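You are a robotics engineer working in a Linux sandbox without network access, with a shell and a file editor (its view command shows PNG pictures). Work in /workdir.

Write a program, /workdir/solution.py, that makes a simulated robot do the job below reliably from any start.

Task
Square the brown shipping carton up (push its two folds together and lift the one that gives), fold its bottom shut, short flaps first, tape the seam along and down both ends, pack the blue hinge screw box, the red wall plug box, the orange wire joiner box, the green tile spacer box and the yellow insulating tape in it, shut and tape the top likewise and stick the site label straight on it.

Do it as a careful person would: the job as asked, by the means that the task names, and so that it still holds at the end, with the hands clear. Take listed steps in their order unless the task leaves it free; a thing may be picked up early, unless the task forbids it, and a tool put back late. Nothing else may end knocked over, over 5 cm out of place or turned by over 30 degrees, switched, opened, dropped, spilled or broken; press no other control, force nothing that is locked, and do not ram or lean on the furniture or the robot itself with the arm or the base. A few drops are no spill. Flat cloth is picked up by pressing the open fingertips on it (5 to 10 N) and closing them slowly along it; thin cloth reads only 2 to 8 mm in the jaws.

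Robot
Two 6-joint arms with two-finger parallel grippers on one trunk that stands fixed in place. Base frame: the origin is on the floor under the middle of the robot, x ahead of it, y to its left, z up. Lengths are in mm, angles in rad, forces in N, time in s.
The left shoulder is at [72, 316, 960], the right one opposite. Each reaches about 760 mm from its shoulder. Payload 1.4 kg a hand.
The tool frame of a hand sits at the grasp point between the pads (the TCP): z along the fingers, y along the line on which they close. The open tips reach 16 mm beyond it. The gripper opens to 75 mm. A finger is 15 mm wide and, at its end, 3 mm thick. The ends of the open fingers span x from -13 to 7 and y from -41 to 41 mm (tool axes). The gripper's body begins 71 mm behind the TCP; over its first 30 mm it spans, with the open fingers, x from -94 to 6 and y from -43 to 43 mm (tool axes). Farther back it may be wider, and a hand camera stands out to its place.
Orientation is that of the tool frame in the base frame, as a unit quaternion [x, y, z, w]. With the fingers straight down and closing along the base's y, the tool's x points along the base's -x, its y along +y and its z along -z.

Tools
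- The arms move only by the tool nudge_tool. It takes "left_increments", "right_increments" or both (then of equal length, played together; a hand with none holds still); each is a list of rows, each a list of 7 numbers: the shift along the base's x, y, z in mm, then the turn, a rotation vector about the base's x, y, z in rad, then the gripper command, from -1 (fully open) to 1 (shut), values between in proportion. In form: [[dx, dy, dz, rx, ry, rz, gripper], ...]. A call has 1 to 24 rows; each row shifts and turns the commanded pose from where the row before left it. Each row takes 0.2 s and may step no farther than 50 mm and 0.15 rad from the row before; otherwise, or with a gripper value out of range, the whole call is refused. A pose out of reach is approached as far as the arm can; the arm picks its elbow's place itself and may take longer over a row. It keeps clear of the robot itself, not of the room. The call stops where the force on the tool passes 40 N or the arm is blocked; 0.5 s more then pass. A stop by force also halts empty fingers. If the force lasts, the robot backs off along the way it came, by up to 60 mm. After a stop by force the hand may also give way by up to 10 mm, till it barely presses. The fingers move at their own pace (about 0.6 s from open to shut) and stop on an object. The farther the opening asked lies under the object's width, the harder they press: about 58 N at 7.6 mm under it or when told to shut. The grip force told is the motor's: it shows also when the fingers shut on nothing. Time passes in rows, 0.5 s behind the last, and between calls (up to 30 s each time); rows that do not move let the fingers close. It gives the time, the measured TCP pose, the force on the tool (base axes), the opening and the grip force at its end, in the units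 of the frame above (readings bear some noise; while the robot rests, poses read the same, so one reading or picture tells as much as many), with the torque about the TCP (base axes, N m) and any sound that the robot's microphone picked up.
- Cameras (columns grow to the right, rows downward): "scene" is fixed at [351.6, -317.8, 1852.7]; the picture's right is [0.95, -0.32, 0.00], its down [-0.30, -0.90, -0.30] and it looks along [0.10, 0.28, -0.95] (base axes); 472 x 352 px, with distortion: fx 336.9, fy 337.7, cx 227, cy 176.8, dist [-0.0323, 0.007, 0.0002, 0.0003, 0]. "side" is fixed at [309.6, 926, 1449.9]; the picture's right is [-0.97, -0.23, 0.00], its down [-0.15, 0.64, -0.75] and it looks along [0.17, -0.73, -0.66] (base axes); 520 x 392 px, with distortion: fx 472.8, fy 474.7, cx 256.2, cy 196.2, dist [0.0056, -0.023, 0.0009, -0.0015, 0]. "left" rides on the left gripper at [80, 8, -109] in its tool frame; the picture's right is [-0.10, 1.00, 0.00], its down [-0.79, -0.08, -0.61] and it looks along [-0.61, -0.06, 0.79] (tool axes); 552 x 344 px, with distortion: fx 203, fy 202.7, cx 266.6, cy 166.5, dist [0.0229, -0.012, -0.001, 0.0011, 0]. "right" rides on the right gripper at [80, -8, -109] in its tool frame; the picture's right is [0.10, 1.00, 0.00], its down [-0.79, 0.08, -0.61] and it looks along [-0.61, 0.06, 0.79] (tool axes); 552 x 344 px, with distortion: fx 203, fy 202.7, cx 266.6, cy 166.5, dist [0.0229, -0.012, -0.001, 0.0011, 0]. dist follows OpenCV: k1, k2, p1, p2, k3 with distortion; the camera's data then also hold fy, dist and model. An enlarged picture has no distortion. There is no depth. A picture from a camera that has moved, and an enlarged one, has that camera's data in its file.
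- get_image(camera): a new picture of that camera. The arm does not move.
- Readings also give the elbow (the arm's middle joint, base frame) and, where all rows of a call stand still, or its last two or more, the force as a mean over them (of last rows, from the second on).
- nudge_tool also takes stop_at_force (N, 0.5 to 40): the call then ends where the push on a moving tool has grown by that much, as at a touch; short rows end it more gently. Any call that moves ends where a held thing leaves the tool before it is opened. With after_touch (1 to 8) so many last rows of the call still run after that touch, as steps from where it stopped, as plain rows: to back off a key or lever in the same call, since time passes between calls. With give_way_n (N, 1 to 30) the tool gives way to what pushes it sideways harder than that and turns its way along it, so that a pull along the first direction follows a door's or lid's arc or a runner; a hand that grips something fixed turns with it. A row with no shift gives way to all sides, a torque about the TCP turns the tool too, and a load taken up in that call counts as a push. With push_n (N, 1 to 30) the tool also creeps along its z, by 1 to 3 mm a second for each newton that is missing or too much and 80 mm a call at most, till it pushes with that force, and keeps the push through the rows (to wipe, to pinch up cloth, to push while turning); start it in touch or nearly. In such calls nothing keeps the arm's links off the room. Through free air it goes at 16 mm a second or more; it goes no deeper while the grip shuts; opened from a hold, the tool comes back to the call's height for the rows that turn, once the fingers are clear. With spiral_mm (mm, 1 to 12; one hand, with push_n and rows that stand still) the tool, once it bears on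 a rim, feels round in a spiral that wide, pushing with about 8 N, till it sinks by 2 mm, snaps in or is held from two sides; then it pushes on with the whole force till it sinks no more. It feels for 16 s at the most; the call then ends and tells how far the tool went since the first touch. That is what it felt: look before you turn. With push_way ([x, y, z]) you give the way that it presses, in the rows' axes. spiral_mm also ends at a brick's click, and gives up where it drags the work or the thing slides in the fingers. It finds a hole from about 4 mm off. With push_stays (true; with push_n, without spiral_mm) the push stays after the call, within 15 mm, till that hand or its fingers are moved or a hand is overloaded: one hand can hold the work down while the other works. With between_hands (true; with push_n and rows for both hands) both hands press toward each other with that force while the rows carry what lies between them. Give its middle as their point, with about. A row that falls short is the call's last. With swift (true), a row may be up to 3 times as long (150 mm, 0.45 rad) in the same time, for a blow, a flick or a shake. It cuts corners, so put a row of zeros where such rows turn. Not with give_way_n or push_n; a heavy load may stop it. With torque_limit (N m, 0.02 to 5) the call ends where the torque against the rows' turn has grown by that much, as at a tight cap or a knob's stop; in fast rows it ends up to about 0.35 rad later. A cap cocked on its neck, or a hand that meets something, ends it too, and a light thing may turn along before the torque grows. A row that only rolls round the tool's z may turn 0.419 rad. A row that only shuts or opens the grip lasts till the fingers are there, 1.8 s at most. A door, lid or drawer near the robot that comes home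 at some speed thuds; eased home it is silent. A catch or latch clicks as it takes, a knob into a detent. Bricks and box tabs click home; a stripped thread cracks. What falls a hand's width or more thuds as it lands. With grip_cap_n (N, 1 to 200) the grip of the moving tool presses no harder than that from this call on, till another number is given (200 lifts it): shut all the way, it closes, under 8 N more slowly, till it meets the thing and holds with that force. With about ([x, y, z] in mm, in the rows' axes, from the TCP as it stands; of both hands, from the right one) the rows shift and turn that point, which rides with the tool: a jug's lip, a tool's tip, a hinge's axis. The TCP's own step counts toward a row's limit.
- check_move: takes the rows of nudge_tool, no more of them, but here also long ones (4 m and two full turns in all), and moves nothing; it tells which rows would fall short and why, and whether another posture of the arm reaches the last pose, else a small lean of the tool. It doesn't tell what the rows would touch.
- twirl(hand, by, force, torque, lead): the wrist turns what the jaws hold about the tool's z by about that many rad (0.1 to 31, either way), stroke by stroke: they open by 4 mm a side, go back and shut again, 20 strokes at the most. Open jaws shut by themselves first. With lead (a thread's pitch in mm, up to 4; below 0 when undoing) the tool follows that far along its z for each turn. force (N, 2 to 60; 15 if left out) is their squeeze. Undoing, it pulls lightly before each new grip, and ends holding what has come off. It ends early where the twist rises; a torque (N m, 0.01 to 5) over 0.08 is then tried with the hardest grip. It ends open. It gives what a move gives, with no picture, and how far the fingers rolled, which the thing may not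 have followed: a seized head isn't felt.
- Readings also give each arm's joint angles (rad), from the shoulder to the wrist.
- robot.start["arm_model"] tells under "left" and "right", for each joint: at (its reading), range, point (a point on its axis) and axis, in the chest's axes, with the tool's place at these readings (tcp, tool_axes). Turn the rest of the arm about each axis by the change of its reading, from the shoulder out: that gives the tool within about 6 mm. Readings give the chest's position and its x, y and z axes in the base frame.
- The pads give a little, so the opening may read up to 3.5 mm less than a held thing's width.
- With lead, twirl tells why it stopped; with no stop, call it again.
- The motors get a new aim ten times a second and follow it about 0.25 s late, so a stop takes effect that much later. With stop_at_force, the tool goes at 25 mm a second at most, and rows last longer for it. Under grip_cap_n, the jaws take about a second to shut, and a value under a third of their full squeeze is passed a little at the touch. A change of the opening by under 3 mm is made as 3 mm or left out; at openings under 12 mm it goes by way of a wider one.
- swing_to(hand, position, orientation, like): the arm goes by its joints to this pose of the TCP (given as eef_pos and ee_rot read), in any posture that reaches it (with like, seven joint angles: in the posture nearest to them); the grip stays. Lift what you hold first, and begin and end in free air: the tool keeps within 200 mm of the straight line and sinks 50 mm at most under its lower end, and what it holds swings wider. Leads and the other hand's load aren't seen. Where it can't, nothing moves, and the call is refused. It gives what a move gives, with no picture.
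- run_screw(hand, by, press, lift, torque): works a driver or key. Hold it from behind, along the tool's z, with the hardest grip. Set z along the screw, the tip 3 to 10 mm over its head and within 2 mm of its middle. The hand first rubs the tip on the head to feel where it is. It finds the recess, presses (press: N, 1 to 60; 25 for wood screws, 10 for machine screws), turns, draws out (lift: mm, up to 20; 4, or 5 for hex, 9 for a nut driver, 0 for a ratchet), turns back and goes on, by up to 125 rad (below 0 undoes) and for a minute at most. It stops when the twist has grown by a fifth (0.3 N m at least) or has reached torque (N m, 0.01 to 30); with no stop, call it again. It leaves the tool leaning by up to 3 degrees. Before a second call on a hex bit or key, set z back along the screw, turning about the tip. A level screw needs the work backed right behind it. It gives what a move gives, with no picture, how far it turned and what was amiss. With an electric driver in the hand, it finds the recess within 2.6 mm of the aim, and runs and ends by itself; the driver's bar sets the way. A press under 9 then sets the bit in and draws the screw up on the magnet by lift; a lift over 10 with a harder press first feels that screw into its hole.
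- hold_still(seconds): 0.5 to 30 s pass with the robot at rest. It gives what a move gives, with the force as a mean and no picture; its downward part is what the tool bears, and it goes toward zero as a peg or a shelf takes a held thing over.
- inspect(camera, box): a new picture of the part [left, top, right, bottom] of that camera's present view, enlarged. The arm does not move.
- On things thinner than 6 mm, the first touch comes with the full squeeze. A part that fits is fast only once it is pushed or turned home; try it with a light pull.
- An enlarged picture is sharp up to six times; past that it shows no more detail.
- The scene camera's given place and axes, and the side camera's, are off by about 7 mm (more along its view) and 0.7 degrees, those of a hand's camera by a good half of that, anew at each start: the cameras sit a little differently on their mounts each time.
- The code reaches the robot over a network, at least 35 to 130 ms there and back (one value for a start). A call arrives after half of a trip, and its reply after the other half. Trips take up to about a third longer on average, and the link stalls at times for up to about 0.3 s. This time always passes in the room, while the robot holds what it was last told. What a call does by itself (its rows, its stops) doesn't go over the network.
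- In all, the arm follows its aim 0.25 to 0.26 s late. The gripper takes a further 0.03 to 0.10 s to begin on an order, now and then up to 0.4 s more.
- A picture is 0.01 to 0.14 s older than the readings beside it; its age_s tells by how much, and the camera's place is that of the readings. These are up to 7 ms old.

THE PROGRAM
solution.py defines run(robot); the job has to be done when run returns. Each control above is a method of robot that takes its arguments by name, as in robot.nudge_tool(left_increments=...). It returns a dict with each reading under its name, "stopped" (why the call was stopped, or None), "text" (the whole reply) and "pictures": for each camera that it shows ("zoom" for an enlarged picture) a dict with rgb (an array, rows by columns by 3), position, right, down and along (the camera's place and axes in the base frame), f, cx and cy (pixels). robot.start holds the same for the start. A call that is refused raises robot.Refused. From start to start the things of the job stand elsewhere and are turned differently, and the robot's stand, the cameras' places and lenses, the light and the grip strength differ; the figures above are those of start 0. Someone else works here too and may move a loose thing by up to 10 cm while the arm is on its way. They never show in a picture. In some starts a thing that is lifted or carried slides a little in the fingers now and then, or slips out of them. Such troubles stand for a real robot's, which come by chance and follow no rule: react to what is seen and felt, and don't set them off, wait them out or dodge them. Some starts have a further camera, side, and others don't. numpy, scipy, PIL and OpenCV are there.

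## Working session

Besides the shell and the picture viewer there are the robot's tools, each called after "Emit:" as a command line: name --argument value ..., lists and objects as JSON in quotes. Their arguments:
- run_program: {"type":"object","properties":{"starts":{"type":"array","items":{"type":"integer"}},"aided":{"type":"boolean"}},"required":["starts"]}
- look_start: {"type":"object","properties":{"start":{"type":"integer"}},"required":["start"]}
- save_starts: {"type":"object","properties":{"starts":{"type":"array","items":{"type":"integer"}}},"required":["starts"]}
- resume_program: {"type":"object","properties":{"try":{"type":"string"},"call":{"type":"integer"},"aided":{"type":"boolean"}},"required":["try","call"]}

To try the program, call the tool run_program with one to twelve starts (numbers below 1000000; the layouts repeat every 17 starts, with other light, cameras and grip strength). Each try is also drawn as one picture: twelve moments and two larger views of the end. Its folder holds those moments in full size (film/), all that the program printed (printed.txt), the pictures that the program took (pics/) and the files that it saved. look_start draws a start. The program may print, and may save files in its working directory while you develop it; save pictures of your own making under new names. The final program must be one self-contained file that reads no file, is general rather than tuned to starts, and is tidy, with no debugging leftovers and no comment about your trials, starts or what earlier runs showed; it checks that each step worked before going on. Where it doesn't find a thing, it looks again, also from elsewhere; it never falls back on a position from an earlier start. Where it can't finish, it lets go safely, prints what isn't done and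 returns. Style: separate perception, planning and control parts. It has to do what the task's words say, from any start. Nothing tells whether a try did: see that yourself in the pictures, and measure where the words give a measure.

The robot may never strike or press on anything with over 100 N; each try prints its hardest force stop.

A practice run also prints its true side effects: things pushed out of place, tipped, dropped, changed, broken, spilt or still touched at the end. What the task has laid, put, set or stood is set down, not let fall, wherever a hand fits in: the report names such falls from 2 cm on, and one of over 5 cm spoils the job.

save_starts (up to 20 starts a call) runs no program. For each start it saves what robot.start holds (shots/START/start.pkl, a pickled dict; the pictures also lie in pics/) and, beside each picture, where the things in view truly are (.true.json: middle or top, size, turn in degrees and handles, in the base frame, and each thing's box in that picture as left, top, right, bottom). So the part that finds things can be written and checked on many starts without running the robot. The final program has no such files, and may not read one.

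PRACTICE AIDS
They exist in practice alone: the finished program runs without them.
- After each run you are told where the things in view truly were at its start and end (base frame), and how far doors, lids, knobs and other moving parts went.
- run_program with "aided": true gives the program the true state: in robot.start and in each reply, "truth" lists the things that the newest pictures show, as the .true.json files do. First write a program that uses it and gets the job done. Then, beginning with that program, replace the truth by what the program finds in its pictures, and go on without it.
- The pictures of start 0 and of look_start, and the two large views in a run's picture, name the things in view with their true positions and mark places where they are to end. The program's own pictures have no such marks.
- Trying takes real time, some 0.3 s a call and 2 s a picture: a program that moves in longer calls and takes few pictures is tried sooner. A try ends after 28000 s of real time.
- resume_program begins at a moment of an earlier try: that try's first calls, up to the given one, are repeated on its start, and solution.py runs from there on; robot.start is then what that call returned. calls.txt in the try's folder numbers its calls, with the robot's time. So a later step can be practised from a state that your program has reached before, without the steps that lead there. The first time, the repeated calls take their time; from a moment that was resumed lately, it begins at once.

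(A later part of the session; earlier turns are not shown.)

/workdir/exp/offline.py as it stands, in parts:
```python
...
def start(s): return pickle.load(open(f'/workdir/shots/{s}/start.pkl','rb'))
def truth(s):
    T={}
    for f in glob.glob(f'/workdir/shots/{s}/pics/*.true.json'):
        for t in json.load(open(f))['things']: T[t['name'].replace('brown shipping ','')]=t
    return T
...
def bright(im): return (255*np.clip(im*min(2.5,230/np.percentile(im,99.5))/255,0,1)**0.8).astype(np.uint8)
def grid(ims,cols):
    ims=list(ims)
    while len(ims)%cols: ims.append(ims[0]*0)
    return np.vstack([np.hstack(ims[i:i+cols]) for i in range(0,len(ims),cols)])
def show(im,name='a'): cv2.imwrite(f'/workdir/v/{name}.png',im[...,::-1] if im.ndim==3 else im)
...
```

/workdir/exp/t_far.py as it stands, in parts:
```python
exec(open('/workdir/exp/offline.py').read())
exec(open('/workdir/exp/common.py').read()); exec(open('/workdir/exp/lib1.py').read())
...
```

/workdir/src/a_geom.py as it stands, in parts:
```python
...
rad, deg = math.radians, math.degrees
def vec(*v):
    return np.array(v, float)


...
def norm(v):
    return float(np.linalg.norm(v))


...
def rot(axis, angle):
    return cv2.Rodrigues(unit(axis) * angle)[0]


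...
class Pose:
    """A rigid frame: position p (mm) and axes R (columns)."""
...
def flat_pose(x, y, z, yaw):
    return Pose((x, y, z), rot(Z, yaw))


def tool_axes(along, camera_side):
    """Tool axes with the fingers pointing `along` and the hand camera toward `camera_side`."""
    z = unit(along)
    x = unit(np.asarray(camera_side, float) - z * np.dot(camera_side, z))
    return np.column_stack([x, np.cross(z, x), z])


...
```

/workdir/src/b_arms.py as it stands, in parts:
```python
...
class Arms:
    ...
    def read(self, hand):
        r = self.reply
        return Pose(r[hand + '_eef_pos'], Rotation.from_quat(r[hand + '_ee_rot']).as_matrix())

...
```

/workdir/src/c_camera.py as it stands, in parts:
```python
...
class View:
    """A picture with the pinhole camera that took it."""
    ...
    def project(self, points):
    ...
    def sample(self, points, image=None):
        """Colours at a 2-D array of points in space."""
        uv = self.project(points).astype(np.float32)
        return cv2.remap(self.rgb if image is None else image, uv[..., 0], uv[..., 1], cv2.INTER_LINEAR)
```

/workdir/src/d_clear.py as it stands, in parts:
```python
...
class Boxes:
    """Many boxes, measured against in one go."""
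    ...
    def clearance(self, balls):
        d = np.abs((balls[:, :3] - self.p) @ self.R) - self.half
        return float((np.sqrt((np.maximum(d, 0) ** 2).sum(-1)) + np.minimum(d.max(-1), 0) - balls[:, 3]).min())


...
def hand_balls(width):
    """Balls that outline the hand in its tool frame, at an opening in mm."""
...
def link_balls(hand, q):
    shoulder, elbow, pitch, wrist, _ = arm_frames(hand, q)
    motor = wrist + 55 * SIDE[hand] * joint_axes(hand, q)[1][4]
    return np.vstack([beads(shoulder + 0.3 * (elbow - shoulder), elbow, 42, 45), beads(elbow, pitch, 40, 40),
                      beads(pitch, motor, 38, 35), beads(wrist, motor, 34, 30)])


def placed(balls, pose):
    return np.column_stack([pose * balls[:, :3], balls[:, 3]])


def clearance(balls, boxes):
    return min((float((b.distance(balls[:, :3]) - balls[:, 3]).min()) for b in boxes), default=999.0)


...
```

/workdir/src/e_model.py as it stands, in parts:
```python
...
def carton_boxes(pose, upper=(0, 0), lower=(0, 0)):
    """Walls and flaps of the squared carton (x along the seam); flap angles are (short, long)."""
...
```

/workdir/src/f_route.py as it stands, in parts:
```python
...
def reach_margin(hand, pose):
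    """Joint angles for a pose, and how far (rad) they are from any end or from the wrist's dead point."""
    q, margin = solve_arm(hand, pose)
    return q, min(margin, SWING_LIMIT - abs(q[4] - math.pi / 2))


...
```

```bash
cd /workdir && for f in e4 e5 h1 h2 h3 h4 h5 offline; do echo "#### $f"; cat exp/$f.py; done; cat dry.py lg sheet.py; ls runs
```

```text
#### e4
def body(r):
    A=Arms(r)
    A.set_grip(right=SHUT,left=SHUT)
    aL=(1,0,-1.1); cL=Y; aR=(0.1,0.2,-1)
    A.move(right=[tip_pose((470,-220,850),aR),tip_pose((470,-220,765),aR)],left=[tip_pose((328,-25,850),aL,cL),tip_pose((326,-25,765),aL,cL)])
    touch_z(A,'right',(470,-220,753),aR,F=6)
    t=touch_z(A,'left',(326,-25,740),aL,cL); log('table',t)
    r.snap('a','left')
    z=t[2]+5.5
    g=tip_pose((324,-25,z),aL,cL); A.go('left',g); settle(A,'left',g)
    r.snap('b','left')
    A.go('left',A.aim['left'].moved(vec(24,0,0)),step=4)
    r.snap('c','left'); r.carton()
    t=A.read('left')*TIP; log(t)
    A.go('left',tp('left',(t[0],t[1],742),aL,(1,0,-8),cL),step=5)
    r.snap('d','left'); r.carton()
    A.move(right=[tip_pose((470,-220,790),aR),tip_pose((440,-300,790),aR),tip_pose((440,-300,750),aR)])
    A.go('right',tp('right',(440,-298,740),aR,(0,0,-1)),step=5)
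    A.go('right',tp('right',(440,-290,741),aR,(0,3,0)),step=5)
    r.carton()
    for a in (8,15,25,40,55,70,90,105,120):
        f=a/90
        A.move(right=tp('right',(440,-120-155*np.cos(rad(a))-6*np.sin(rad(a)),738+155*np.sin(rad(a))),(0.1,0.2+0.5*f,-1),(0,2,1)),step=12)
        r.carton(a)
        if a in (25,90,120): r.snap('e','side',(470,-80,780),700)
    for a in (105,90,75,60):
        f=a/90
        A.move(right=tp('right',(440,-120-155*np.cos(rad(a))-6*np.sin(rad(a)),738+155*np.sin(rad(a))),(0.1,0.2+0.5*f,-1),(0,0,0)),step=12)
        r.carton(a)
    A.rest(5); r.carton()
    r.snap('f','side',(470,-80,780),700)
#### e5
def body(r):
    A=resume(r,7,34)
    def arc(a,F=(0,0,0),R=155):
        f=min(a,100)/90
        A.move(right=tp('right',(440,-114-R*np.cos(rad(a))-6*np.sin(rad(a)),738+R*np.sin(rad(a))),(0.1,0.2+0.5*f,-1),F),step=15)
        r.carton(a)
    for a in (45,30,15): arc(a)
    r.snap('a','side',(470,-80,780),700)
    for a in (30,50,70,90,110,130,140): arc(a,(0,1,0))
    r.snap('b','side',(470,-80,780),700)
    A.rest(5); r.carton()
    for a in (125,110,90,70,50,30): arc(a)
    r.snap('c','side',(470,-80,780),700)
#### h1
def body(r):
    A=resume(r,45,202)
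    K=frameK(look(r,'a')); H=true_gun(r,A,held(-72,(36.3,-2.4,22.1)))
    def g(steps,tag,step=12,x=0,pic=False):
        A.go('right',[gunK(K,H,*s,x=x) for s in steps],step=step); where(A,K,H,tag)
        if pic: r.snap(tag,'side',K*vec(0,-70,TOP),330); r.carton()
    g([(-100,TOP+30,35)],'over')
    for F in (0.5,1.5,2.5,3.5,5): g([(-100,TOP+12,35,0,-F)],'F%g'%F,pic=True)
    g([(-100,TOP+35,35)],'up')
    for x,y in ((14,-65),(26,-35),(-14,-5)):
        g([(y,TOP+35,25)],'over',x=x); g([(y,TOP+12,25,0,-5)],'x%d'%x,x=x,pic=True); g([(y,TOP+35,25)],'up',x=x)
    g([(-END-40,TOP+30,60),(-END-35,TOP-25,70)],'side',step=25); H=true_gun(r,A,H)
    for F in (0.5,1.5,2.5,3.5): g([(-END-12,TOP-25,70,F,0)],'leg%g'%F)
    g([(-END-12,TOP-85,70,3.5,0)],'down',step=8,pic=True)
    g([(-END-12,TOP-5,70,3.5,0)],'upp',step=8,pic=True)
    g([(-END-60,TOP+10,60),(-END-120,TOP+30,20)],'away',step=20,pic=True)
    A.go('left',[palm(K,38,85,dz=0,F=4,az=-45),palm(K,38,85,dz=80,az=-45)],step=15); look(r,'free')
    r.snap('sc','scene',K*vec(0,-30,TOP),400)
#### h2
def body(r):
    A=resume(r,47,215)
    K=frameK(look(r,'a')); H=true_gun(r,A,held(-72,(34,-5.7,24)))
    def g(steps,tag,step=12,x=3,pic=False):
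        A.go('right',[gunK(K,H,*s,x=x) for s in steps],step=step); where(A,K,H,tag)
        if pic: r.snap(tag,'side',K*vec(0,-110,TOP-20),220); r.carton()
    g([(-END-14,TOP-30,68)],'low',pic=True)
    for F in (1,2,3,4,5,6): g([(-END-12,TOP-30,68,F,0)],'leg%g'%F,pic=F in(2,4,6))
    true_gun(r,A,H)
    g([(-END-12,TOP-70,70,6,0)],'down',step=8,pic=True)
    g([(-END-20,TOP-70,70)],'off',step=8,pic=True)
    g([(-END-50,TOP-70,70)],'off50',step=8,pic=True)
    g([(-END-90,TOP-40,60)],'off90',step=8,pic=True)
    g([(-END-120,TOP+30,20)],'away',step=20,pic=True)
    r.snap('sc','scene',K*vec(0,-90,TOP),250)
    r.snap('hand','right')
#### h3
def body(r):
    A=resume(r,48,202)
    K=frameK(look(r,'a')); H=true_gun(r,A,held(-72,(36.3,-2.4,22.1)))
    def g(steps,tag,step=12,x=3,pic=None,**k):
        A.go('right',[gunK(K,H,*s,x=x,**k) for s in steps],step=step); where(A,K,H,tag)
        if pic is not None: r.snap(tag,'side',K*vec(0,pic,TOP-20),330); r.carton()
    g([(28,TOP+35,50)],'over',step=25); H=true_gun(r,A,H)
    g([(28,TOP+12,50,0,-6.5)],'press',pic=0)
    g([(-108,TOP+12,55,0,-6.5)],'roll',pic=-70); H=true_gun(r,A,H)
    g([(-108,TOP+20,58),(-END-20,TOP+12,62),(-END-18,TOP-20,65)],'edge')
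    g([(-END-12,TOP-20,65,6,0)],'leg',pic=-100); true_gun(r,A,H)
    g([(-END-12,TOP-58,65,6,0)],'down',step=8)
    for tau in (50,40,30,22): g([(-END-16,TOP-58,tau)],'cut%d'%tau,pic=-100)
    g([(-END-70,TOP-40,40),(-END-70,TOP+50,30)],'away',step=25,pic=-100)
    A.go('left',[palm(K,38,85,dz=0,F=4,az=-45),palm(K,38,85,dz=25,az=-45),palm(K,-42,-55,dz=25,az=-15),palm(K,-42,-55,F=18,az=-15)],step=20)
    k=dict(az=18,lean=0)
    g([(0,TOP+50,25),(END+30,TOP+35,12),(END+30,TOP-55,12)],'left',step=30,**k); H=true_gun(r,A,H)
    A.go('left',palm(K,-42,-55,F=18,az=-15,Fy=3))
    for F in (1,3,4.5,6): g([(END+12,TOP-55,12,-F,0)],'lleg%g'%F,pic=100 if F in (1,6) else None,**k)
    true_gun(r,A,H)
    g([(END+12,TOP-19,12,-6,0)],'lup',step=8,pic=100,**k)
    g([(END+20,TOP-19,12),(END+18,TOP+20,15),(108,TOP+22,25)],'ledge',**k); H=true_gun(r,A,H)
    g([(108,TOP+12,25,0,-6.5)],'lpress',pic=70,**k)
    g([(20,TOP+12,25,0,-6.5)],'lroll',pic=50,**k)
    for tau in (10,-5): g([(20,TOP+16,tau)],'lcut%d'%tau,pic=50,**k)
    for z in (50,80,110): g([(20,TOP+z,25)],'lift%d'%z,**k)
    g([(-150,TOP+90,35)],'away',step=25,pic=0)
    r.snap('sc','scene',K*vec(0,0,TOP),400)
#### h4
def body(r):
    A=resume(r,49,232)
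    K=frameK(look(r,'a')); H=true_gun(r,A,held(-72,(36.3,-2.4,22.1)))
    def g(steps,tag,step=12,x=3,pic=None,**k):
        A.go('right',[gunK(K,H,*s,x=x,**k) for s in steps],step=step); where(A,K,H,tag)
        if pic is not None: true_gun(r,A,H)
    A.go('left',palm(K,-42,-55,F=22,az=-15,Fy=4))
    k=dict(az=15,lean=-4)
    g([(END+25,TOP-56,10)],'left',**k)
    for F in (4,6,7,8,9): g([(END+12,TOP-56,8,-F,0)],'lleg%g'%F,pic=1 if F in(7,9) else None,**k)
    k=dict(az=8,lean=-4)
    g([(END+12,TOP-56,8,-9,0)],'az8',pic=1,**k)
    for z in (46,36,26,18): g([(END+12,TOP-z,8,-9,0)],'lup%d'%z,step=8,pic=1,**k)
    g([(END+20,TOP-19,12),(END+18,TOP+20,20),(108,TOP+22,25)],'ledge',az=10); H=true_gun(r,A,H)
    g([(112,TOP+12,25,0,-7.5)],'lpress',pic=70,az=10)
    g([(20,TOP+12,25,0,-7.5)],'lroll',pic=50,az=10)
    g([(20,TOP+45,25),(-190,TOP+60,25)],'away',step=25,pic=0)
    A.go('left',[palm(K,-42,-55,F=3,az=-15),palm(K,-42,-55,dz=40,az=-15)],step=20)
    travel(A,'left',tip_pose(K*vec(0,END+90,TOP+30),vec(0.1,0.1,-1),vec(-0.3,1,0)),kboxes(K,(90,90)),oextra=placed(gun_balls(),H)); r.snap('hand','left',K*vec(0,END,0),260)
#### h5
def body(r):
    A=resume(r,51,264)
    K=frameK(look(r,'a')); H=true_gun(r,A,held(-72,(36.3,-2.4,22.1)))
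    put_gun(r,A,H,flat_pose(403,-405,769,rad(2)),38,kboxes(K,(90,90))[:6]+kboxes(K,(90,90))[6:7]+kboxes(K,(90,90))[8:])
    C=swing_over(r,A,K,(490,-25))
    A.move(left=A.aim['left'].moved(vec(0,20,100)),right=A.aim['right'].moved(vec(0,-20,100)))
    if abs(C.R[0,2])>0.9: C=flap_turn(r,A,C,True,(440,-25))
#### offline
import glob,pickle,json,sys,os
for f in sorted(glob.glob('/workdir/src/[a-y]_*.py')): exec(compile(open(f).read(),f,'exec'))
np.set_printoptions(precision=1,suppress=True,linewidth=200)
def start(s): return pickle.load(open(f'/workdir/shots/{s}/start.pkl','rb'))
def truth(s):
    T={}
    for f in glob.glob(f'/workdir/shots/{s}/pics/*.true.json'):
        for t in json.load(open(f))['things']: T[t['name'].replace('brown shipping ','')]=t
    return T
def rundir(n): return glob.glob('/workdir/runs/%03d_*'%n)[0]
def bright(im): return (255*np.clip(im*min(2.5,230/np.percentile(im,99.5))/255,0,1)**0.8).astype(np.uint8)
def grid(ims,cols):
    ims=list(ims)
    while len(ims)%cols: ims.append(ims[0]*0)
    return np.vstack([np.hstack(ims[i:i+cols]) for i in range(0,len(ims),cols)])
def show(im,name='a'): cv2.imwrite(f'/workdir/v/{name}.png',im[...,::-1] if im.ndim==3 else im)
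def snaps(n,pat=''):
    return [pickle.load(open(f,'rb')) for f in sorted(glob.glob(rundir(n)+'/s[0-9]*%s*.pkl'%pat))]
def rpose(rd,h): return Pose(rd[h+'_eef_pos'],Rotation.from_quat(rd[h+'_ee_rot']).as_matrix())
def draw_balls(im,v,B,k=1,col=(0,255,0)):
    uv=v.project(B[:,:3]); d=(v.pose.inv()*B[:,:3])[:,2]
    for (a,b),dd,r in zip(uv,d,B[:,3]):
        if dd>10: cv2.circle(im,(int((a+.5)*k),int((b+.5)*k)),max(1,int(k*r*v.K[0,0]/dd)),col,1)

def aims(run):
    """call -> (aims, reply, kw)"""
    H=pickle.load(open(rundir(run)+'/hist.pkl','rb')); out={}
    if H[0][0]==0: aim={h:Pose(*H[0][1][0][h]) for h in HANDS}
    else: st=start(8); aim={h:rpose(st,h) for h in HANDS}
    for e in H:
        if e[0]==0: continue
        n,name,kw,rep=e
        for h in HANDS:
            rows=kw.get(h+'_increments',[]) if name=='nudge_tool' else []
            for row in rows: aim[h]=Pose(aim[h].p+row[:3],exp_rot(row[3:6])@aim[h].R)
            if rows and (rep['stopped'] or h+' hand out of reach' in rep['text']): aim[h]=rpose(rep,h)
        if 'left_eef_pos' in rep: out[n]=(dict(aim),rep,kw)
    return out
#!/usr/bin/env python3
"""dry.py RUN CALL : kinematic dry run of solution.py from that moment"""
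import sys,os,glob,pickle,numpy as np
from scipy.spatial.transform import Rotation
os.makedirs('/tmp/dry',exist_ok=True); os.chdir('/tmp/dry')
G={}; exec(compile(open('/workdir/solution.py').read(),'solution.py','exec'),G)
run,call=int(sys.argv[1]),int(sys.argv[2])
H=pickle.load(open(glob.glob('/workdir/runs/%03d_*/hist.pkl'%run)[0],'rb'))
H=[e for e in H if e[0]>0]
rep=[e[3] for e in H if e[0]<=call and 'left_eef_pos' in e[3]][-1]
tr={}
for e in H:
    if e[0]<=call+1:
        for t in e[3].get('truth',[]): tr[t['name']]=t
class Fake:
    Refused=RuntimeError
    def __init__(s):
        s.start=dict(rep,pictures={},truth=list(tr.values())); s.r=dict(s.start); s.n=call
        s.P={h:G['Pose'](rep[h+'_eef_pos'],Rotation.from_quat(rep[h+'_ee_rot']).as_matrix()) for h in G['HANDS']}
    def nudge_tool(s,**k):
        s.n+=1; out=[]; r=dict(s.r,stopped=None,text=''); Q={}
        for h in G['HANDS']:
            rows=k.get(h+'_increments')
            if not rows: continue
            ms=[];Q[h]=[]
            for row in rows:
                assert np.linalg.norm(row[:3])<=50.001 and np.linalg.norm(row[3:6])<=0.1501,row
                s.P[h]=G['Pose'](s.P[h].p+row[:3],G['exp_rot'](row[3:6])@s.P[h].R)
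                q,m=G['reach_margin'](h,s.P[h]); ms.append((m,s.P[h].p,q)); Q[h].append(q)
            m,p,qq=min(ms,key=lambda t:t[0])
            out.append('%s %.2f'%(h[0],m)+(' !!! at %s q %s'%(p.round(),np.degrees(qq).round()) if m<0.05 else ''))
            r[h+'_eef_pos']=list(s.P[h].p); r[h+'_ee_rot']=list(Rotation.from_matrix(s.P[h].R).as_quat())
            r[h+'_joint angles']=list(np.insert(q,2,0)); r[h+'_grip_width']=(1-rows[-1][6])*37.5
            r['time_s']=s.r['time_s']+0.5+0.2*len(rows)
        B={h:np.vstack([G['placed'](G['hand_balls'](round(r[h+'_grip_width'])),s.P[h]),G['link_balls'](h,np.delete(r[h+'_joint angles'],2))]) for h in G['HANDS']}
        gap=G['gap_between'](B['left'],B['right']); tk=min(G['clearance'](b,G['TRUNK']) for b in B.values())
        if '-v' in sys.argv or '!!!' in ''.join(out) or gap<15 or tk<10: print('#%d'%s.n,*out,'arms gap %.0f trunk %.0f'%(gap,tk))
        s.r=r; return r
    def hold_still(s,seconds): s.n+=1; return s.r
f=Fake(); Spy=G['Spy']
def snap(self,*a,**k): self.n+=1; f.n+=1; self._take(f.start)
Spy.snap=snap
G['run'](f); print('dry done at',f.n,'t',round(f.r['time_s']))
t=open('log.txt').read()
if 'Traceback' in t: print(t[t.index('Traceback'):][-900:])
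#!/bin/bash
d=$(ls -d /workdir/runs/* | sort -V | tail -1); [ -n "$1" ] && [ "$1" != - ] && d=$(ls -d /workdir/runs/$(printf %03d $1)_*)
cat $d/log.txt | sed 's/  */ /g; s/\[ /[/g'
#!/usr/bin/env python3
# usage: sheet.py [run|-] [pattern] [cols] [width] -> v/a.png, contact sheet of the snaps of a run
import sys,glob,cv2,numpy as np,os,re
a=sys.argv[1:]+[None]*4
runs=sorted(glob.glob('/workdir/runs/*'),key=lambda s:int(os.path.basename(s).split('_')[0]))
run=runs[-1] if a[0] in(None,'-') else [r for r in runs if int(os.path.basename(r).split('_')[0])==int(a[0])][0]
fs=[f for f in sorted(glob.glob(run+'/s[0-9]*.png')) if re.search(a[1] or '.',os.path.basename(f))]
cols=int(a[2] or 3); W=int(a[3] or 520); H=W*3//4
ims=[]
for f in fs:
    im=cv2.imread(f); k=min(W/im.shape[1],H/im.shape[0]); im=cv2.resize(im,None,fx=k,fy=k,interpolation=cv2.INTER_CUBIC if k>1 else cv2.INTER_AREA)
    g=min(2.0,230/np.percentile(im,99.5)); im=(255*np.clip(im*g/255,0,1)**0.8).astype(np.uint8)
    o=np.zeros((H,W,3),np.uint8); o[:im.shape[0],:im.shape[1]]=im[:H,:W]
    cv2.putText(o,os.path.basename(f)[1:-4],(4,14),0,0.5,(0,255,255),1); ims.append(o)
while len(ims)%cols: ims.append(ims[0]*0)
cv2.imwrite('/workdir/v/a.png',np.vstack([np.hstack(ims[i:i+cols]) for i in range(0,len(ims),cols)]))
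print(run,len(fs))
002_start8
003_start8
004_start8
005_start8
006_start8
007_start8
008_start8
009_start8
010_start8
011_start8
012_start8
013_start8
014_start8
015_start8
016_start8
017_start8
018_start8
019_start8
020_start8
021_start8
022_start8
023_start8
024_start8
025_start8
026_start8
027_start8
028_start8
029_start8
030_start8
031_start8
032_start8
033_start8
034_start8
035_start8
036_start8
037_start8
038_start8
039_start8
040_start8
041_start8
042_start8
043_start8
044_start8
045_start8
046_start8
047_start8
048_start8
049_start8
050_start8
051_start8
052_start8
```

```bash
cd /workdir && cat > /tmp/t.py <<'E'
exec(open('exp/offline.py').read())
ims=[]
for s in range(17):
    p=start(s)['pictures']['scene']; v=View(p)
    xs=np.arange(900,100,-2.0); ys=np.arange(700,-700,-2.0)
    P=np.stack(np.broadcast_arrays(xs[:,None],ys[None,:],745.),-1)
    im=bright(v.sample(P)); cv2.putText(im,'%d %s'%(s,'side' if 'side' in start(s)['pictures'] else ''),(5,20),0,0.7,(255,255,0),2); ims.append(im)
show(grid(ims[:9],3),'a'); show(grid(ims[9:],3),'b')
E
python3 /tmp/t.py; ls runs/052_start8 | head -50; ls runs/052_start8/film
```

```text
calls.txt
film
film.png
hist.pkl
log.txt
pics
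printed.txt
s001_a_side.pkl
s001_a_side.png
s002_g_side.pkl
s002_g_side.png
s003_g_side.pkl
s003_g_side.png
s004_g_side.pkl
s004_g_side.png
s005_g_side.pkl
s005_g_side.png
s006_g_side.pkl
s006_g_side.png
s007_g_side.pkl
s007_g_side.png
s008_g_side.pkl
s008_g_side.png
s009_pinch_side.pkl
s009_pinch_side.png
s010_half_side.pkl
s010_half_side.png
s011_top_side.pkl
s011_top_side.png
s012_over_side.pkl
s012_over_side.png
s013_down_side.pkl
s013_down_side.png
s014_free_side.pkl
s014_free_side.png
s015_pre_side.pkl
s015_pre_side.png
s016_grip_side.pkl
s016_grip_side.png
s017_t0_side.pkl
s017_t0_side.png
s018_t15_side.pkl
s018_t15_side.png
s019_t30_side.pkl
s019_t30_side.png
s020_t45_side.pkl
s020_t45_side.png
s021_t60_side.pkl
s021_t60_side.png
s022_t68_side.pkl
00_334s.png
01_334s.png
02_354s.png
03_354s.png
04_375s.png
05_375s.png
06_400s.png
07_400s.png
08_425s.png
09_425s.png
10_446s.png
11_446s.png
```

View /workdir/v/a.png

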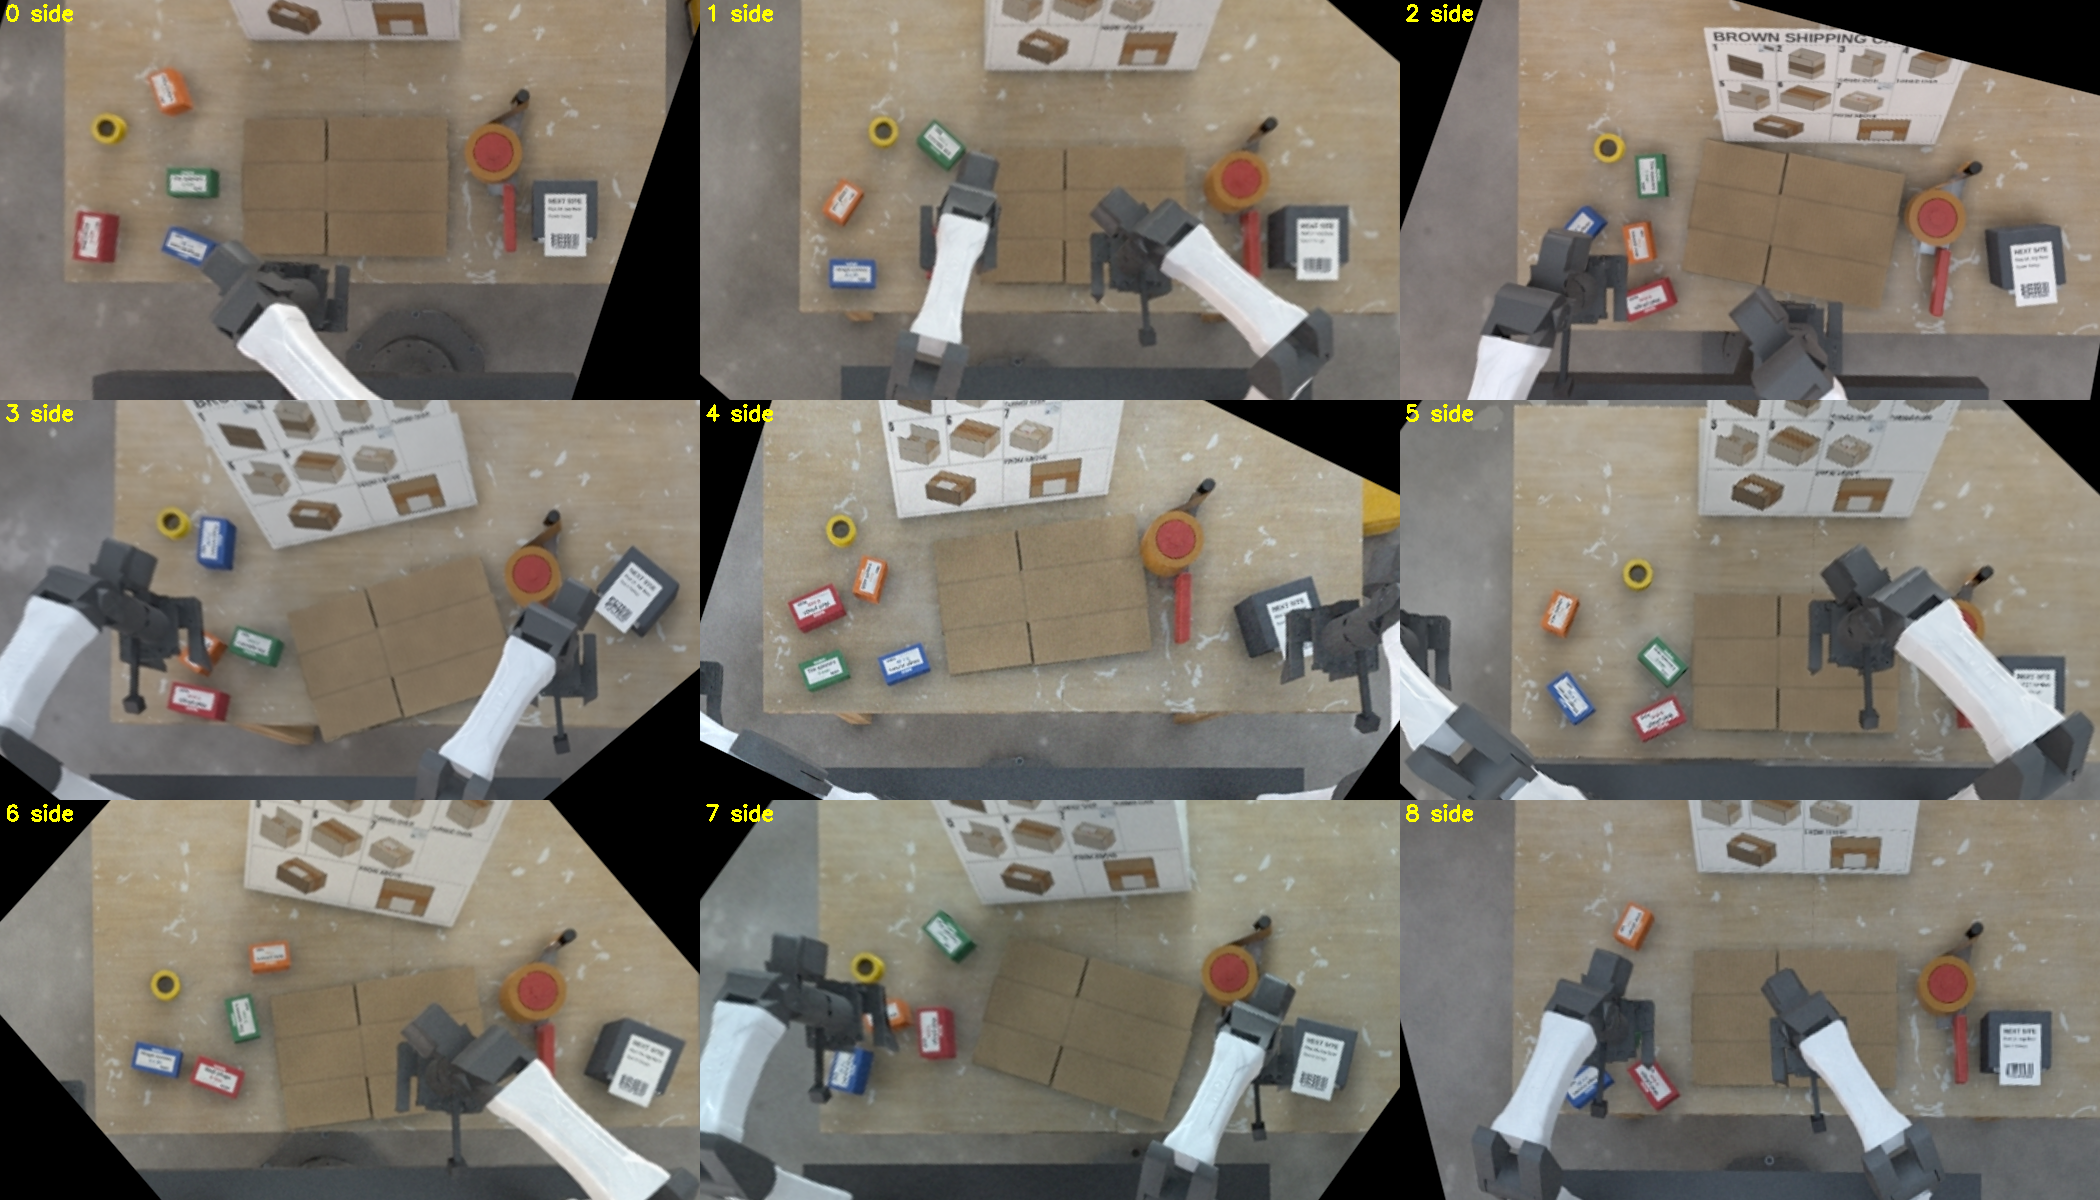

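View /workdir/v/b.png

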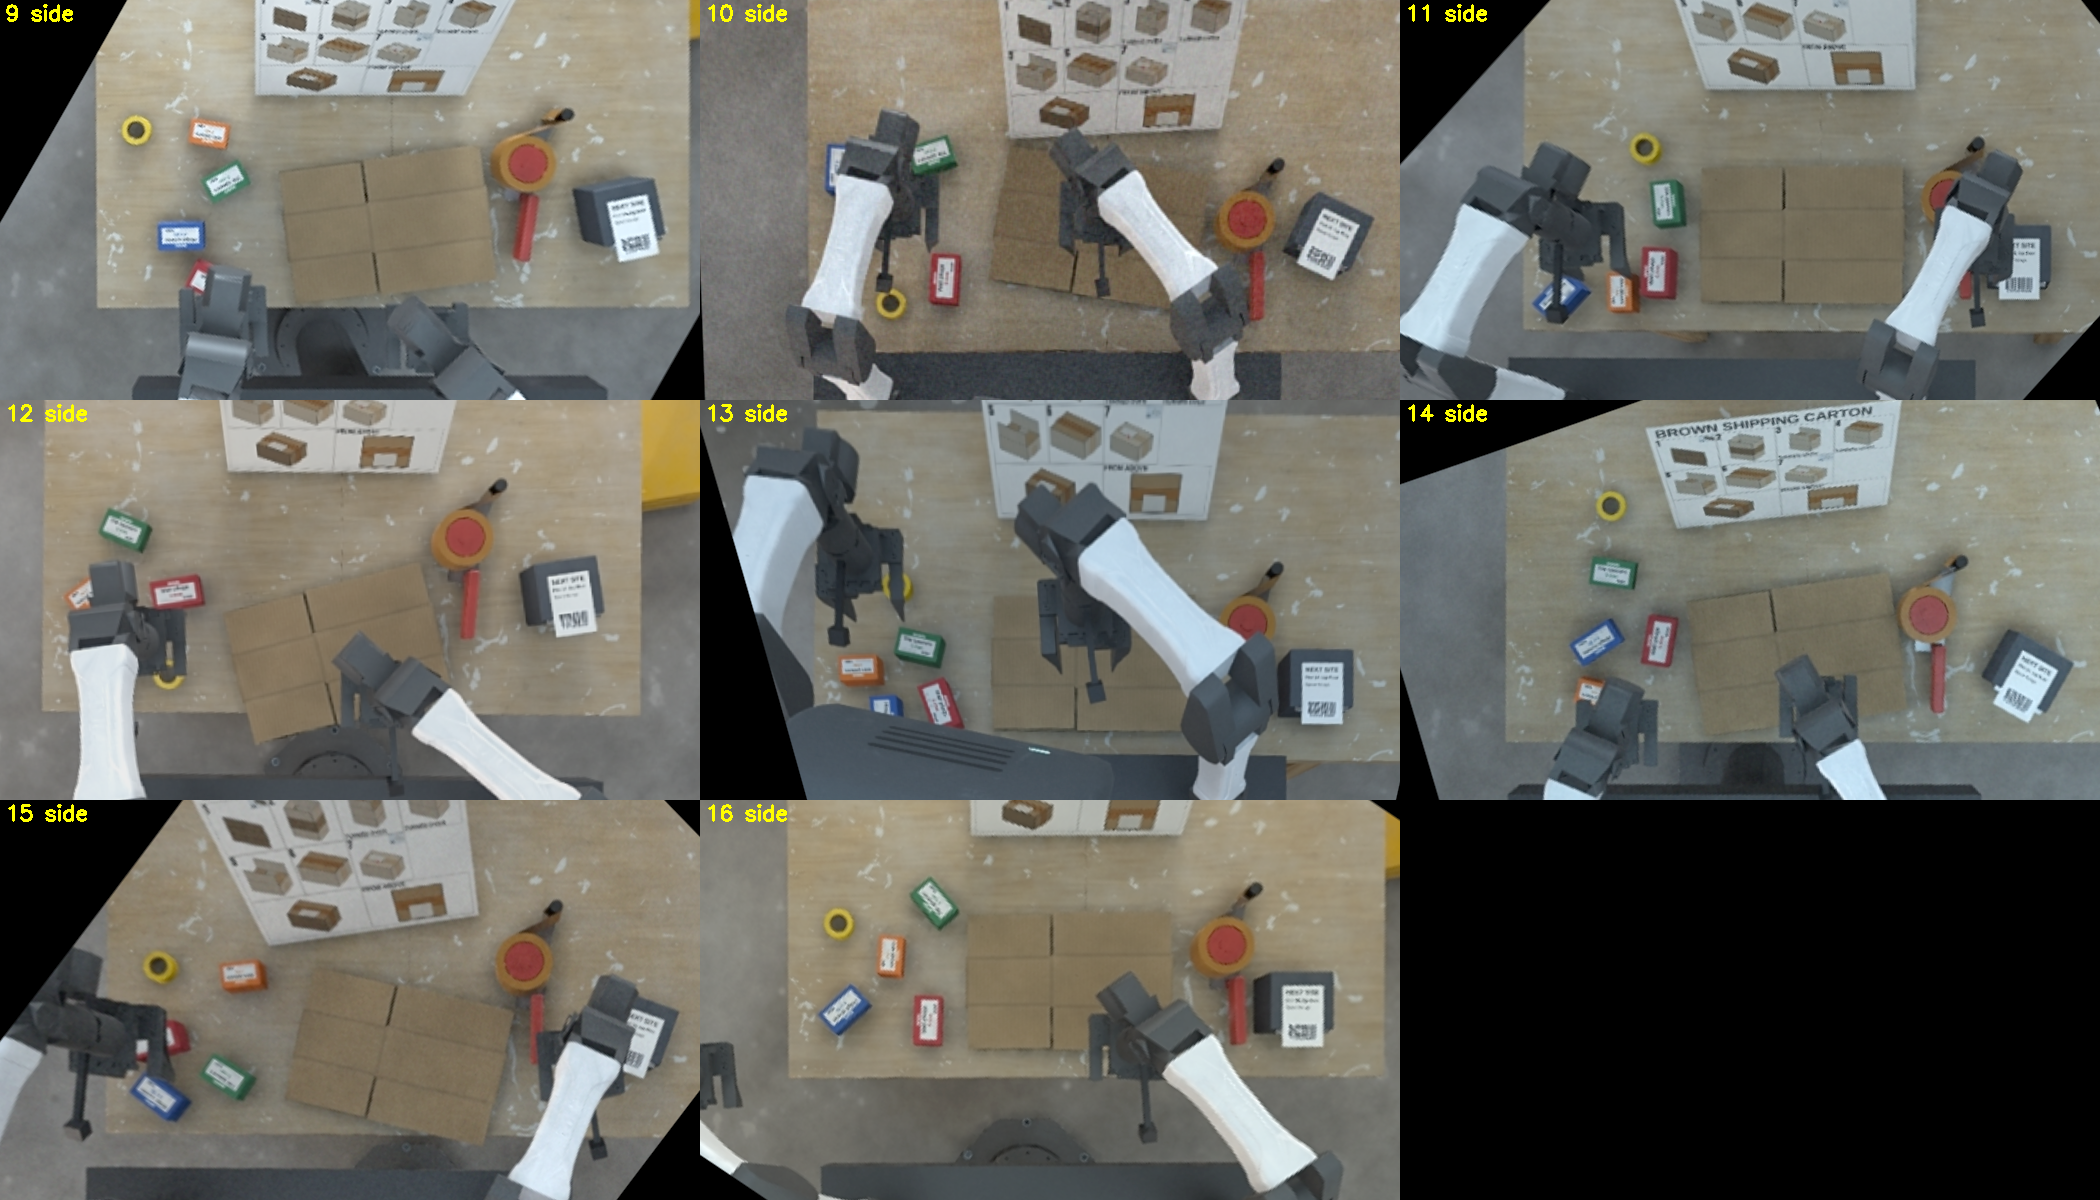

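```bash
cd /workdir && cat > /tmp/t.py <<'E'
exec(open('exp/offline.py').read())
T=truth(8)
for k,t in T.items(): print(k,{a:b for a,b in t.items() if a not in('name','box')})
for s in range(17):
    P=start(s)['pictures']
    print(s,list(P),P['scene']['position'],P['scene']['rgb'].shape,round(P['scene']['f']), P['side']['position'] if 'side' in P else '', P['left']['rgb'].shape, round(P['left']['f']))
E
python3 /tmp/t.py | cut -c1-330
```

```text
carton {'centre': [470.0, 0.0, 742.0], 'size': [240.0, 101.0, 4.0], 'yaw': -90.0, 'tilt': 0, 'foot_top_z': [740.0, 743.0]}
blue hinge screw box {'centre': [334.0, 324.0, 759.0], 'size': [90.0, 52.0, 38.0], 'yaw': 128.0, 'tilt': 0, 'foot_top_z': [740.0, 778.0]}
carton inside {'top': [425.0, 0.0, 828.0], 'size': [228.0, 158.0], 'yaw': -90.0}
red wall plug box {'centre': [338.0, 191.0, 760.0], 'size': [95.0, 55.0, 40.0], 'yaw': 36.0, 'tilt': 0, 'foot_top_z': [740.0, 780.0]}
orange wire joiner box {'centre': [647.0, 234.0, 758.0], 'size': [75.0, 48.0, 36.0], 'yaw': 154.0, 'tilt': 0, 'foot_top_z': [740.0, 776.0]}
green tile spacer box {'centre': [455.0, 246.0, 757.0], 'size': [85.0, 54.0, 34.0], 'yaw': -9.0, 'tilt': 0, 'foot_top_z': [740.0, 774.0]}
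yellow insulating tape {'centre': [480.0, 332.0, 749.0], 'size': [56.0, 56.0, 19.0], 'yaw': 23.0, 'tilt': 0, 'foot_top_z': [740.0, 759.0]}
site label {'centre': [390.0, -515.0, 815.0], 'size': [76.0, 114.0, 0.0], 'yaw': -90.0, 'tilt': 0, 'foot_top_z': [814.0, 816.0]}
carton back bottom flap {'centre': [376.0, -170.0, 752.0], 'handles': [[341.0, -209.0, 752.0]], 'moves': 'turns', 'axis': [0.0, -1.0, 0.0], 'pivot': [419.0, -170.0, 752.0], 'now': 0.0, 'shut_open': [90.0, 0.0]}
carton front bottom flap {'centre': [376.0, 0.0, 742.0], 'handles': [[341.0, 39.0, 742.0]], 'moves': 'turns', 'axis': [0.0, 1.0, 0.0], 'pivot': [419.0, 0.0, 742.0], 'now': 0.0, 'shut_open': [90.0, 0.0]}
carton back wall {'centre': [470.0, -170.0, 752.0], 'moves': 'turns', 'axis': [-1.0, 0.0, 0.0], 'pivot': [470.0, -290.0, 750.0], 'now': 178.0, 'shut_open': [90.0, 0.0]}
carton left bottom flap {'centre': [380.0, 35.0, 749.0], 'handles': [[345.0, 8.0, 750.0]], 'moves': 'turns', 'axis': [0.0, -1.0, 0.03], 'pivot': [423.0, 35.0, 749.0], 'now': 0.0, 'shut_open': [90.0, 0.0]}
carton left wall {'centre': [470.0, 35.0, 749.0], 'moves': 'turns', 'axis': [-1.0, 0.0, 0.0], 'pivot': [470.0, -50.0, 750.0], 'now': 2.0, 'shut_open': [90.0, 0.0]}
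carton back top flap {'centre': [564.0, -170.0, 752.0], 'handles': [[599.0, -170.0, 752.0]], 'moves': 'turns', 'axis': [0.0, 1.0, 0.0], 'pivot': [521.0, -170.0, 752.0], 'now': 0.0, 'shut_open': [90.0, 0.0]}
carton right top flap {'centre': [560.0, -205.0, 745.0], 'handles': [[595.0, -205.0, 745.0]], 'moves': 'turns', 'axis': [0.0, -1.0, 0.03], 'pivot': [517.0, -205.0, 745.0], 'now': -0.0, 'shut_open': [90.0, 0.0]}
carton left top flap {'centre': [560.0, 35.0, 749.0], 'handles': [[595.0, 35.0, 749.0]], 'moves': 'turns', 'axis': [0.0, 1.0, -0.03], 'pivot': [517.0, 35.0, 749.0], 'now': 0.0, 'shut_open': [90.0, 0.0]}
0 ['scene', 'right', 'left', 'side'] [ 351.6 -317.8 1852.7] (352, 472, 3) 337 [ 309.6  926.  1449.9] (344, 552, 3) 203
1 ['scene', 'right', 'left', 'side'] [ 100.2  290.9 2188.5] (352, 472, 3) 399 [ 290.3 -754.1 1566.1] (344, 552, 3) 203
2 ['scene', 'right', 'left', 'side'] [ 521.2  -83.6 1857.8] (352, 472, 3) 383 [  54.2 -748.9 1505.1] (344, 552, 3) 203
3 ['scene', 'right', 'left', 'side'] [  35.  -515.8 2170.3] (352, 472, 3) 465 [1047.8  485.  1445.5] (344, 552, 3) 203
4 ['scene', 'right', 'left', 'side'] [ 119.   183.5 1899.8] (352, 472, 3) 425 [ 301.  -630.8 1673.7] (344, 552, 3) 203
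5 ['scene', 'right', 'left', 'side'] [ 138.8  190.  1892.6] (352, 472, 3) 312 [-336.8  738.  1841.2] (344, 552, 3) 203
6 ['scene', 'right', 'left', 'side'] [ 238.6  193.6 1899. ] (352, 472, 3) 392 [ 149.6  782.8 1991.9] (344, 552, 3) 203
7 ['scene', 'right', 'left', 'side'] [ 127.9 -482.4 2171.2] (352, 472, 3) 430 [1035.5   70.2 1679.9] (344, 552, 3) 203
8 ['scene', 'right', 'left', 'side'] [ 126.1 -104.6 2221.9] (352, 472, 3) 465 [1195.8 -269.9 1500.8] (344, 552, 3) 203
9 ['scene', 'right', 'left', 'side'] [ 591.2  199.2 1892. ] (352, 472, 3) 326 [  95.8 -962.9 1864.8] (344, 552, 3) 203
10 ['scene', 'right', 'left', 'side'] [  10.6    5.2 2201.1] (352, 472, 3) 465 [ 751.1  545.1 1585. ] (344, 552, 3) 203
11 ['scene', 'right', 'left', 'side'] [  48.4 -423.3 2187.3] (352, 472, 3) 465 [-410.7 1626.2 2206.3] (344, 552, 3) 203
12 ['scene', 'right', 'left', 'side'] [ 296.6  111.3 1888. ] (352, 472, 3) 332 [1074.4  -94.5 1628.6] (344, 552, 3) 203
13 ['scene', 'right', 'left', 'side'] [ -38.7  -90.5 1813. ] (352, 472, 3) 413 [  63.1 -839.  1439.7] (344, 552, 3) 203
14 ['scene', 'right', 'left', 'side'] [ 581.5  -42.3 2215.1] (352, 472, 3) 465 [  59.2 -803.8 1492.5] (344, 552, 3) 203
15 ['scene', 'right', 'left', 'side'] [ 184.4 -303.2 1875.4] (352, 472, 3) 367 [ 950.4  527.4 1409.2] (344, 552, 3) 203
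16 ['scene', 'right', 'left', 'side'] [ 281.2  143.1 1922.9] (352, 472, 3) 326 [ 341.4 -743.7 1574.3] (344, 552, 3) 203
```

```bash
cd /workdir && stat -c '%y %n' runs/051_start8/log.txt runs/052_start8/log.txt runs/052_start8/s001_a_side.png; cat > /tmp/t.py <<'E'
exec(open('exp/offline.py').read())
K=flat_pose(440,-25,793,0)
walls=Boxes(carton_boxes(K*Pose((0,0,0),rot(Z,math.pi/2)),lower=(rad(90),rad(90))))
import itertools
def place(sx,sy,off,t,l,cam,h=38,depth=18):
    B=K*Pose((sx,sy,-45+h/2),rot(Y,rad(l)*np.sign(-sx)))
    R=rot(X,rad(t))@tool_axes(-Z,cam*Y)
    return B*Pose(vec(0,off,h/2-depth)-R@vec(-3,0,16),R)
for sx,sy in((36,-52),(-36,-52),(36,52),(-36,52)):
  for cam in(1,-1):
    out=[]
    for t in range(-40,41,10):
        best=(-99,)
        for off,l in itertools.product((0,10,20,28),(0,6,12)):
            T=place(sx,sy,-off*np.sign(sy),t,l,cam); q,m=reach_margin('left',T)
            if m<0.08: continue
            c=walls.clearance(np.vstack([placed(hand_balls(62),T),link_balls('left',q)]))
            best=max(best,(round(c),-off,-l,round(m,2)))
        out.append('%d:%s'%(t,best))
    print(sx,sy,cam,*out)
E
python3 /tmp/t.py
```

```text
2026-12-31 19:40:05.390793650 +0000 runs/051_start8/log.txt
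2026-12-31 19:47:07.935753422 +0000 runs/052_start8/log.txt
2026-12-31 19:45:13.878806661 +0000 runs/052_start8/s001_a_side.png
36 -52 1 -40:(-8, 0, -6, np.float64(0.97)) -30:(3, 0, -12, 0.95) -20:(7, 0, -12, 0.71) -10:(8, -20, -12, 0.53) 0:(-99,) 10:(-99,) 20:(-99,) 30:(-99,) 40:(-99,)
36 -52 -1 -40:(-99,) -30:(-99,) -20:(-99,) -10:(-99,) 0:(-99,) 10:(-99,) 20:(-99,) 30:(-99,) 40:(-99,)
-36 -52 1 -40:(-8, 0, 0, np.float64(0.95)) -30:(3, 0, -12, 0.76) -20:(7, 0, -12, 0.42) -10:(8, -28, -12, 0.18) 0:(-10, -28, 0, 0.3) 10:(-99,) 20:(-99,) 30:(-99,) 40:(-99,)
-36 -52 -1 -40:(-99,) -30:(-99,) -20:(-99,) -10:(-99,) 0:(-99,) 10:(-99,) 20:(-99,) 30:(-99,) 40:(-99,)
36 52 1 -40:(-21, -28, 0, np.float64(0.86)) -30:(-8, -10, 0, 0.91) -20:(-5, 0, 0, 0.74) -10:(-5, -10, -6, 0.72) 0:(-8, 0, -6, 0.52) 10:(3, -20, -12, 0.25) 20:(-99,) 30:(-99,) 40:(-99,)
36 52 -1 -40:(-9, 0, 0, 0.12) -30:(-9, 0, 0, 0.1) -20:(-99,) -10:(-99,) 0:(-99,) 10:(-99,) 20:(-99,) 30:(-99,) 40:(-99,)
-36 52 1 -40:(-21, -28, 0, np.float64(0.89)) -30:(-8, -10, 0, np.float64(1.04)) -20:(-5, 0, 0, 0.97) -10:(-5, -10, 0, 0.77) 0:(-8, 0, 0, 0.59) 10:(-3, -20, 0, 0.27) 20:(-99,) 30:(-99,) 40:(-99,)
-36 52 -1 -40:(-99,) -30:(-99,) -20:(-99,) -10:(-99,) 0:(-99,) 10:(-99,) 20:(-99,) 30:(-99,) 40:(-99,)
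```

```bash
cd /workdir && cat > /tmp/t.py <<'E'
exec(open('exp/offline.py').read())
ims=[]
for s in (0,1,2,4,9,13,14,16):
    T=truth(s); L=T['site label']; print(s,L)
    v=View(start(s)['pictures']['side']); uv=v.project(np.array(L['centre'])-Z*30); d=norm(np.array(L['centre'])-v.pose.p); k=v.K[0,0]*130/d
    M=np.array([[k/200,0,uv[0]-k],[0,k/200,uv[1]-k]])
    ims.append(bright(cv2.warpAffine(v.rgb,M,(400,400),flags=cv2.WARP_INVERSE_MAP|cv2.INTER_CUBIC)))
show(grid(ims,4))
E
python3 /tmp/t.py | cut -c1-250; cat start0/pics/000_scene.json | head -c 1500; ls shots/8/pics; python3 -c "
import json;d=json.load(open('/workdir/shots/8/pics/'+[f for f in __import__('os').listdir('/workdir/shots/8/pics') if 'scene.true' in f][0]));print({k:v for k,v in d.items() if k!='things'})"
```

```text
0 {'name': 'site label', 'centre': [440.0, -415.0, 815.0], 'size': [76.0, 114.0, 0.0], 'yaw': -90.0, 'tilt': 0, 'foot_top_z': [814.0, 816.0]}
1 {'name': 'site label', 'centre': [390.0, -465.0, 815.0], 'size': [76.0, 114.0, 0.0], 'yaw': -90.0, 'tilt': 0, 'foot_top_z': [814.0, 816.0]}
2 {'name': 'site label', 'centre': [363.0, -529.0, 815.0], 'size': [76.0, 114.0, 0.0], 'yaw': -84.0, 'tilt': 0, 'foot_top_z': [814.0, 816.0]}
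4 {'name': 'site label', 'centre': [426.0, -443.0, 815.0], 'size': [76.0, 114.0, 0.0], 'yaw': -72.0, 'tilt': 0, 'foot_top_z': [814.0, 816.0]}
9 {'name': 'site label', 'centre': [450.0, -507.0, 815.0], 'size': [76.0, 114.0, 0.0], 'yaw': -78.0, 'tilt': 0, 'foot_top_z': [814.0, 816.0]}
13 {'name': 'site label', 'centre': [290.0, -515.0, 815.0], 'size': [76.0, 114.0, 0.0], 'yaw': -90.0, 'tilt': 0, 'foot_top_z': [814.0, 816.0]}
14 {'name': 'site label', 'centre': [353.0, -528.0, 815.0], 'size': [76.0, 114.0, 0.0], 'yaw': -120.0, 'tilt': 0, 'foot_top_z': [814.0, 816.0]}
16 {'name': 'site label', 'centre': [440.0, -465.0, 815.0], 'size': [76.0, 114.0, 0.0], 'yaw': -90.0, 'tilt': 0, 'foot_top_z': [814.0, 816.0]}
{"position": [351.6, -317.8, 1852.7], "right": [0.9484, -0.3171, 0.0], "down": [-0.3024, -0.9046, -0.3004], "along": [0.0953, 0.2849, -0.9538], "f": 336.9, "cx": 227.0, "cy": 176.8, "fy": 337.7, "dist": [-0.0323, 0.007, 0.0002, 0.0003, 0], "model": "radial", "age_s": 0.074}000_left.json
000_left.png
000_left.true.json
000_right.json
000_right.png
000_right.true.json
000_scene.json
000_scene.png
000_scene.true.json
000_side.json
000_side.png
000_side.true.json
{'time_s': 0.0}
```

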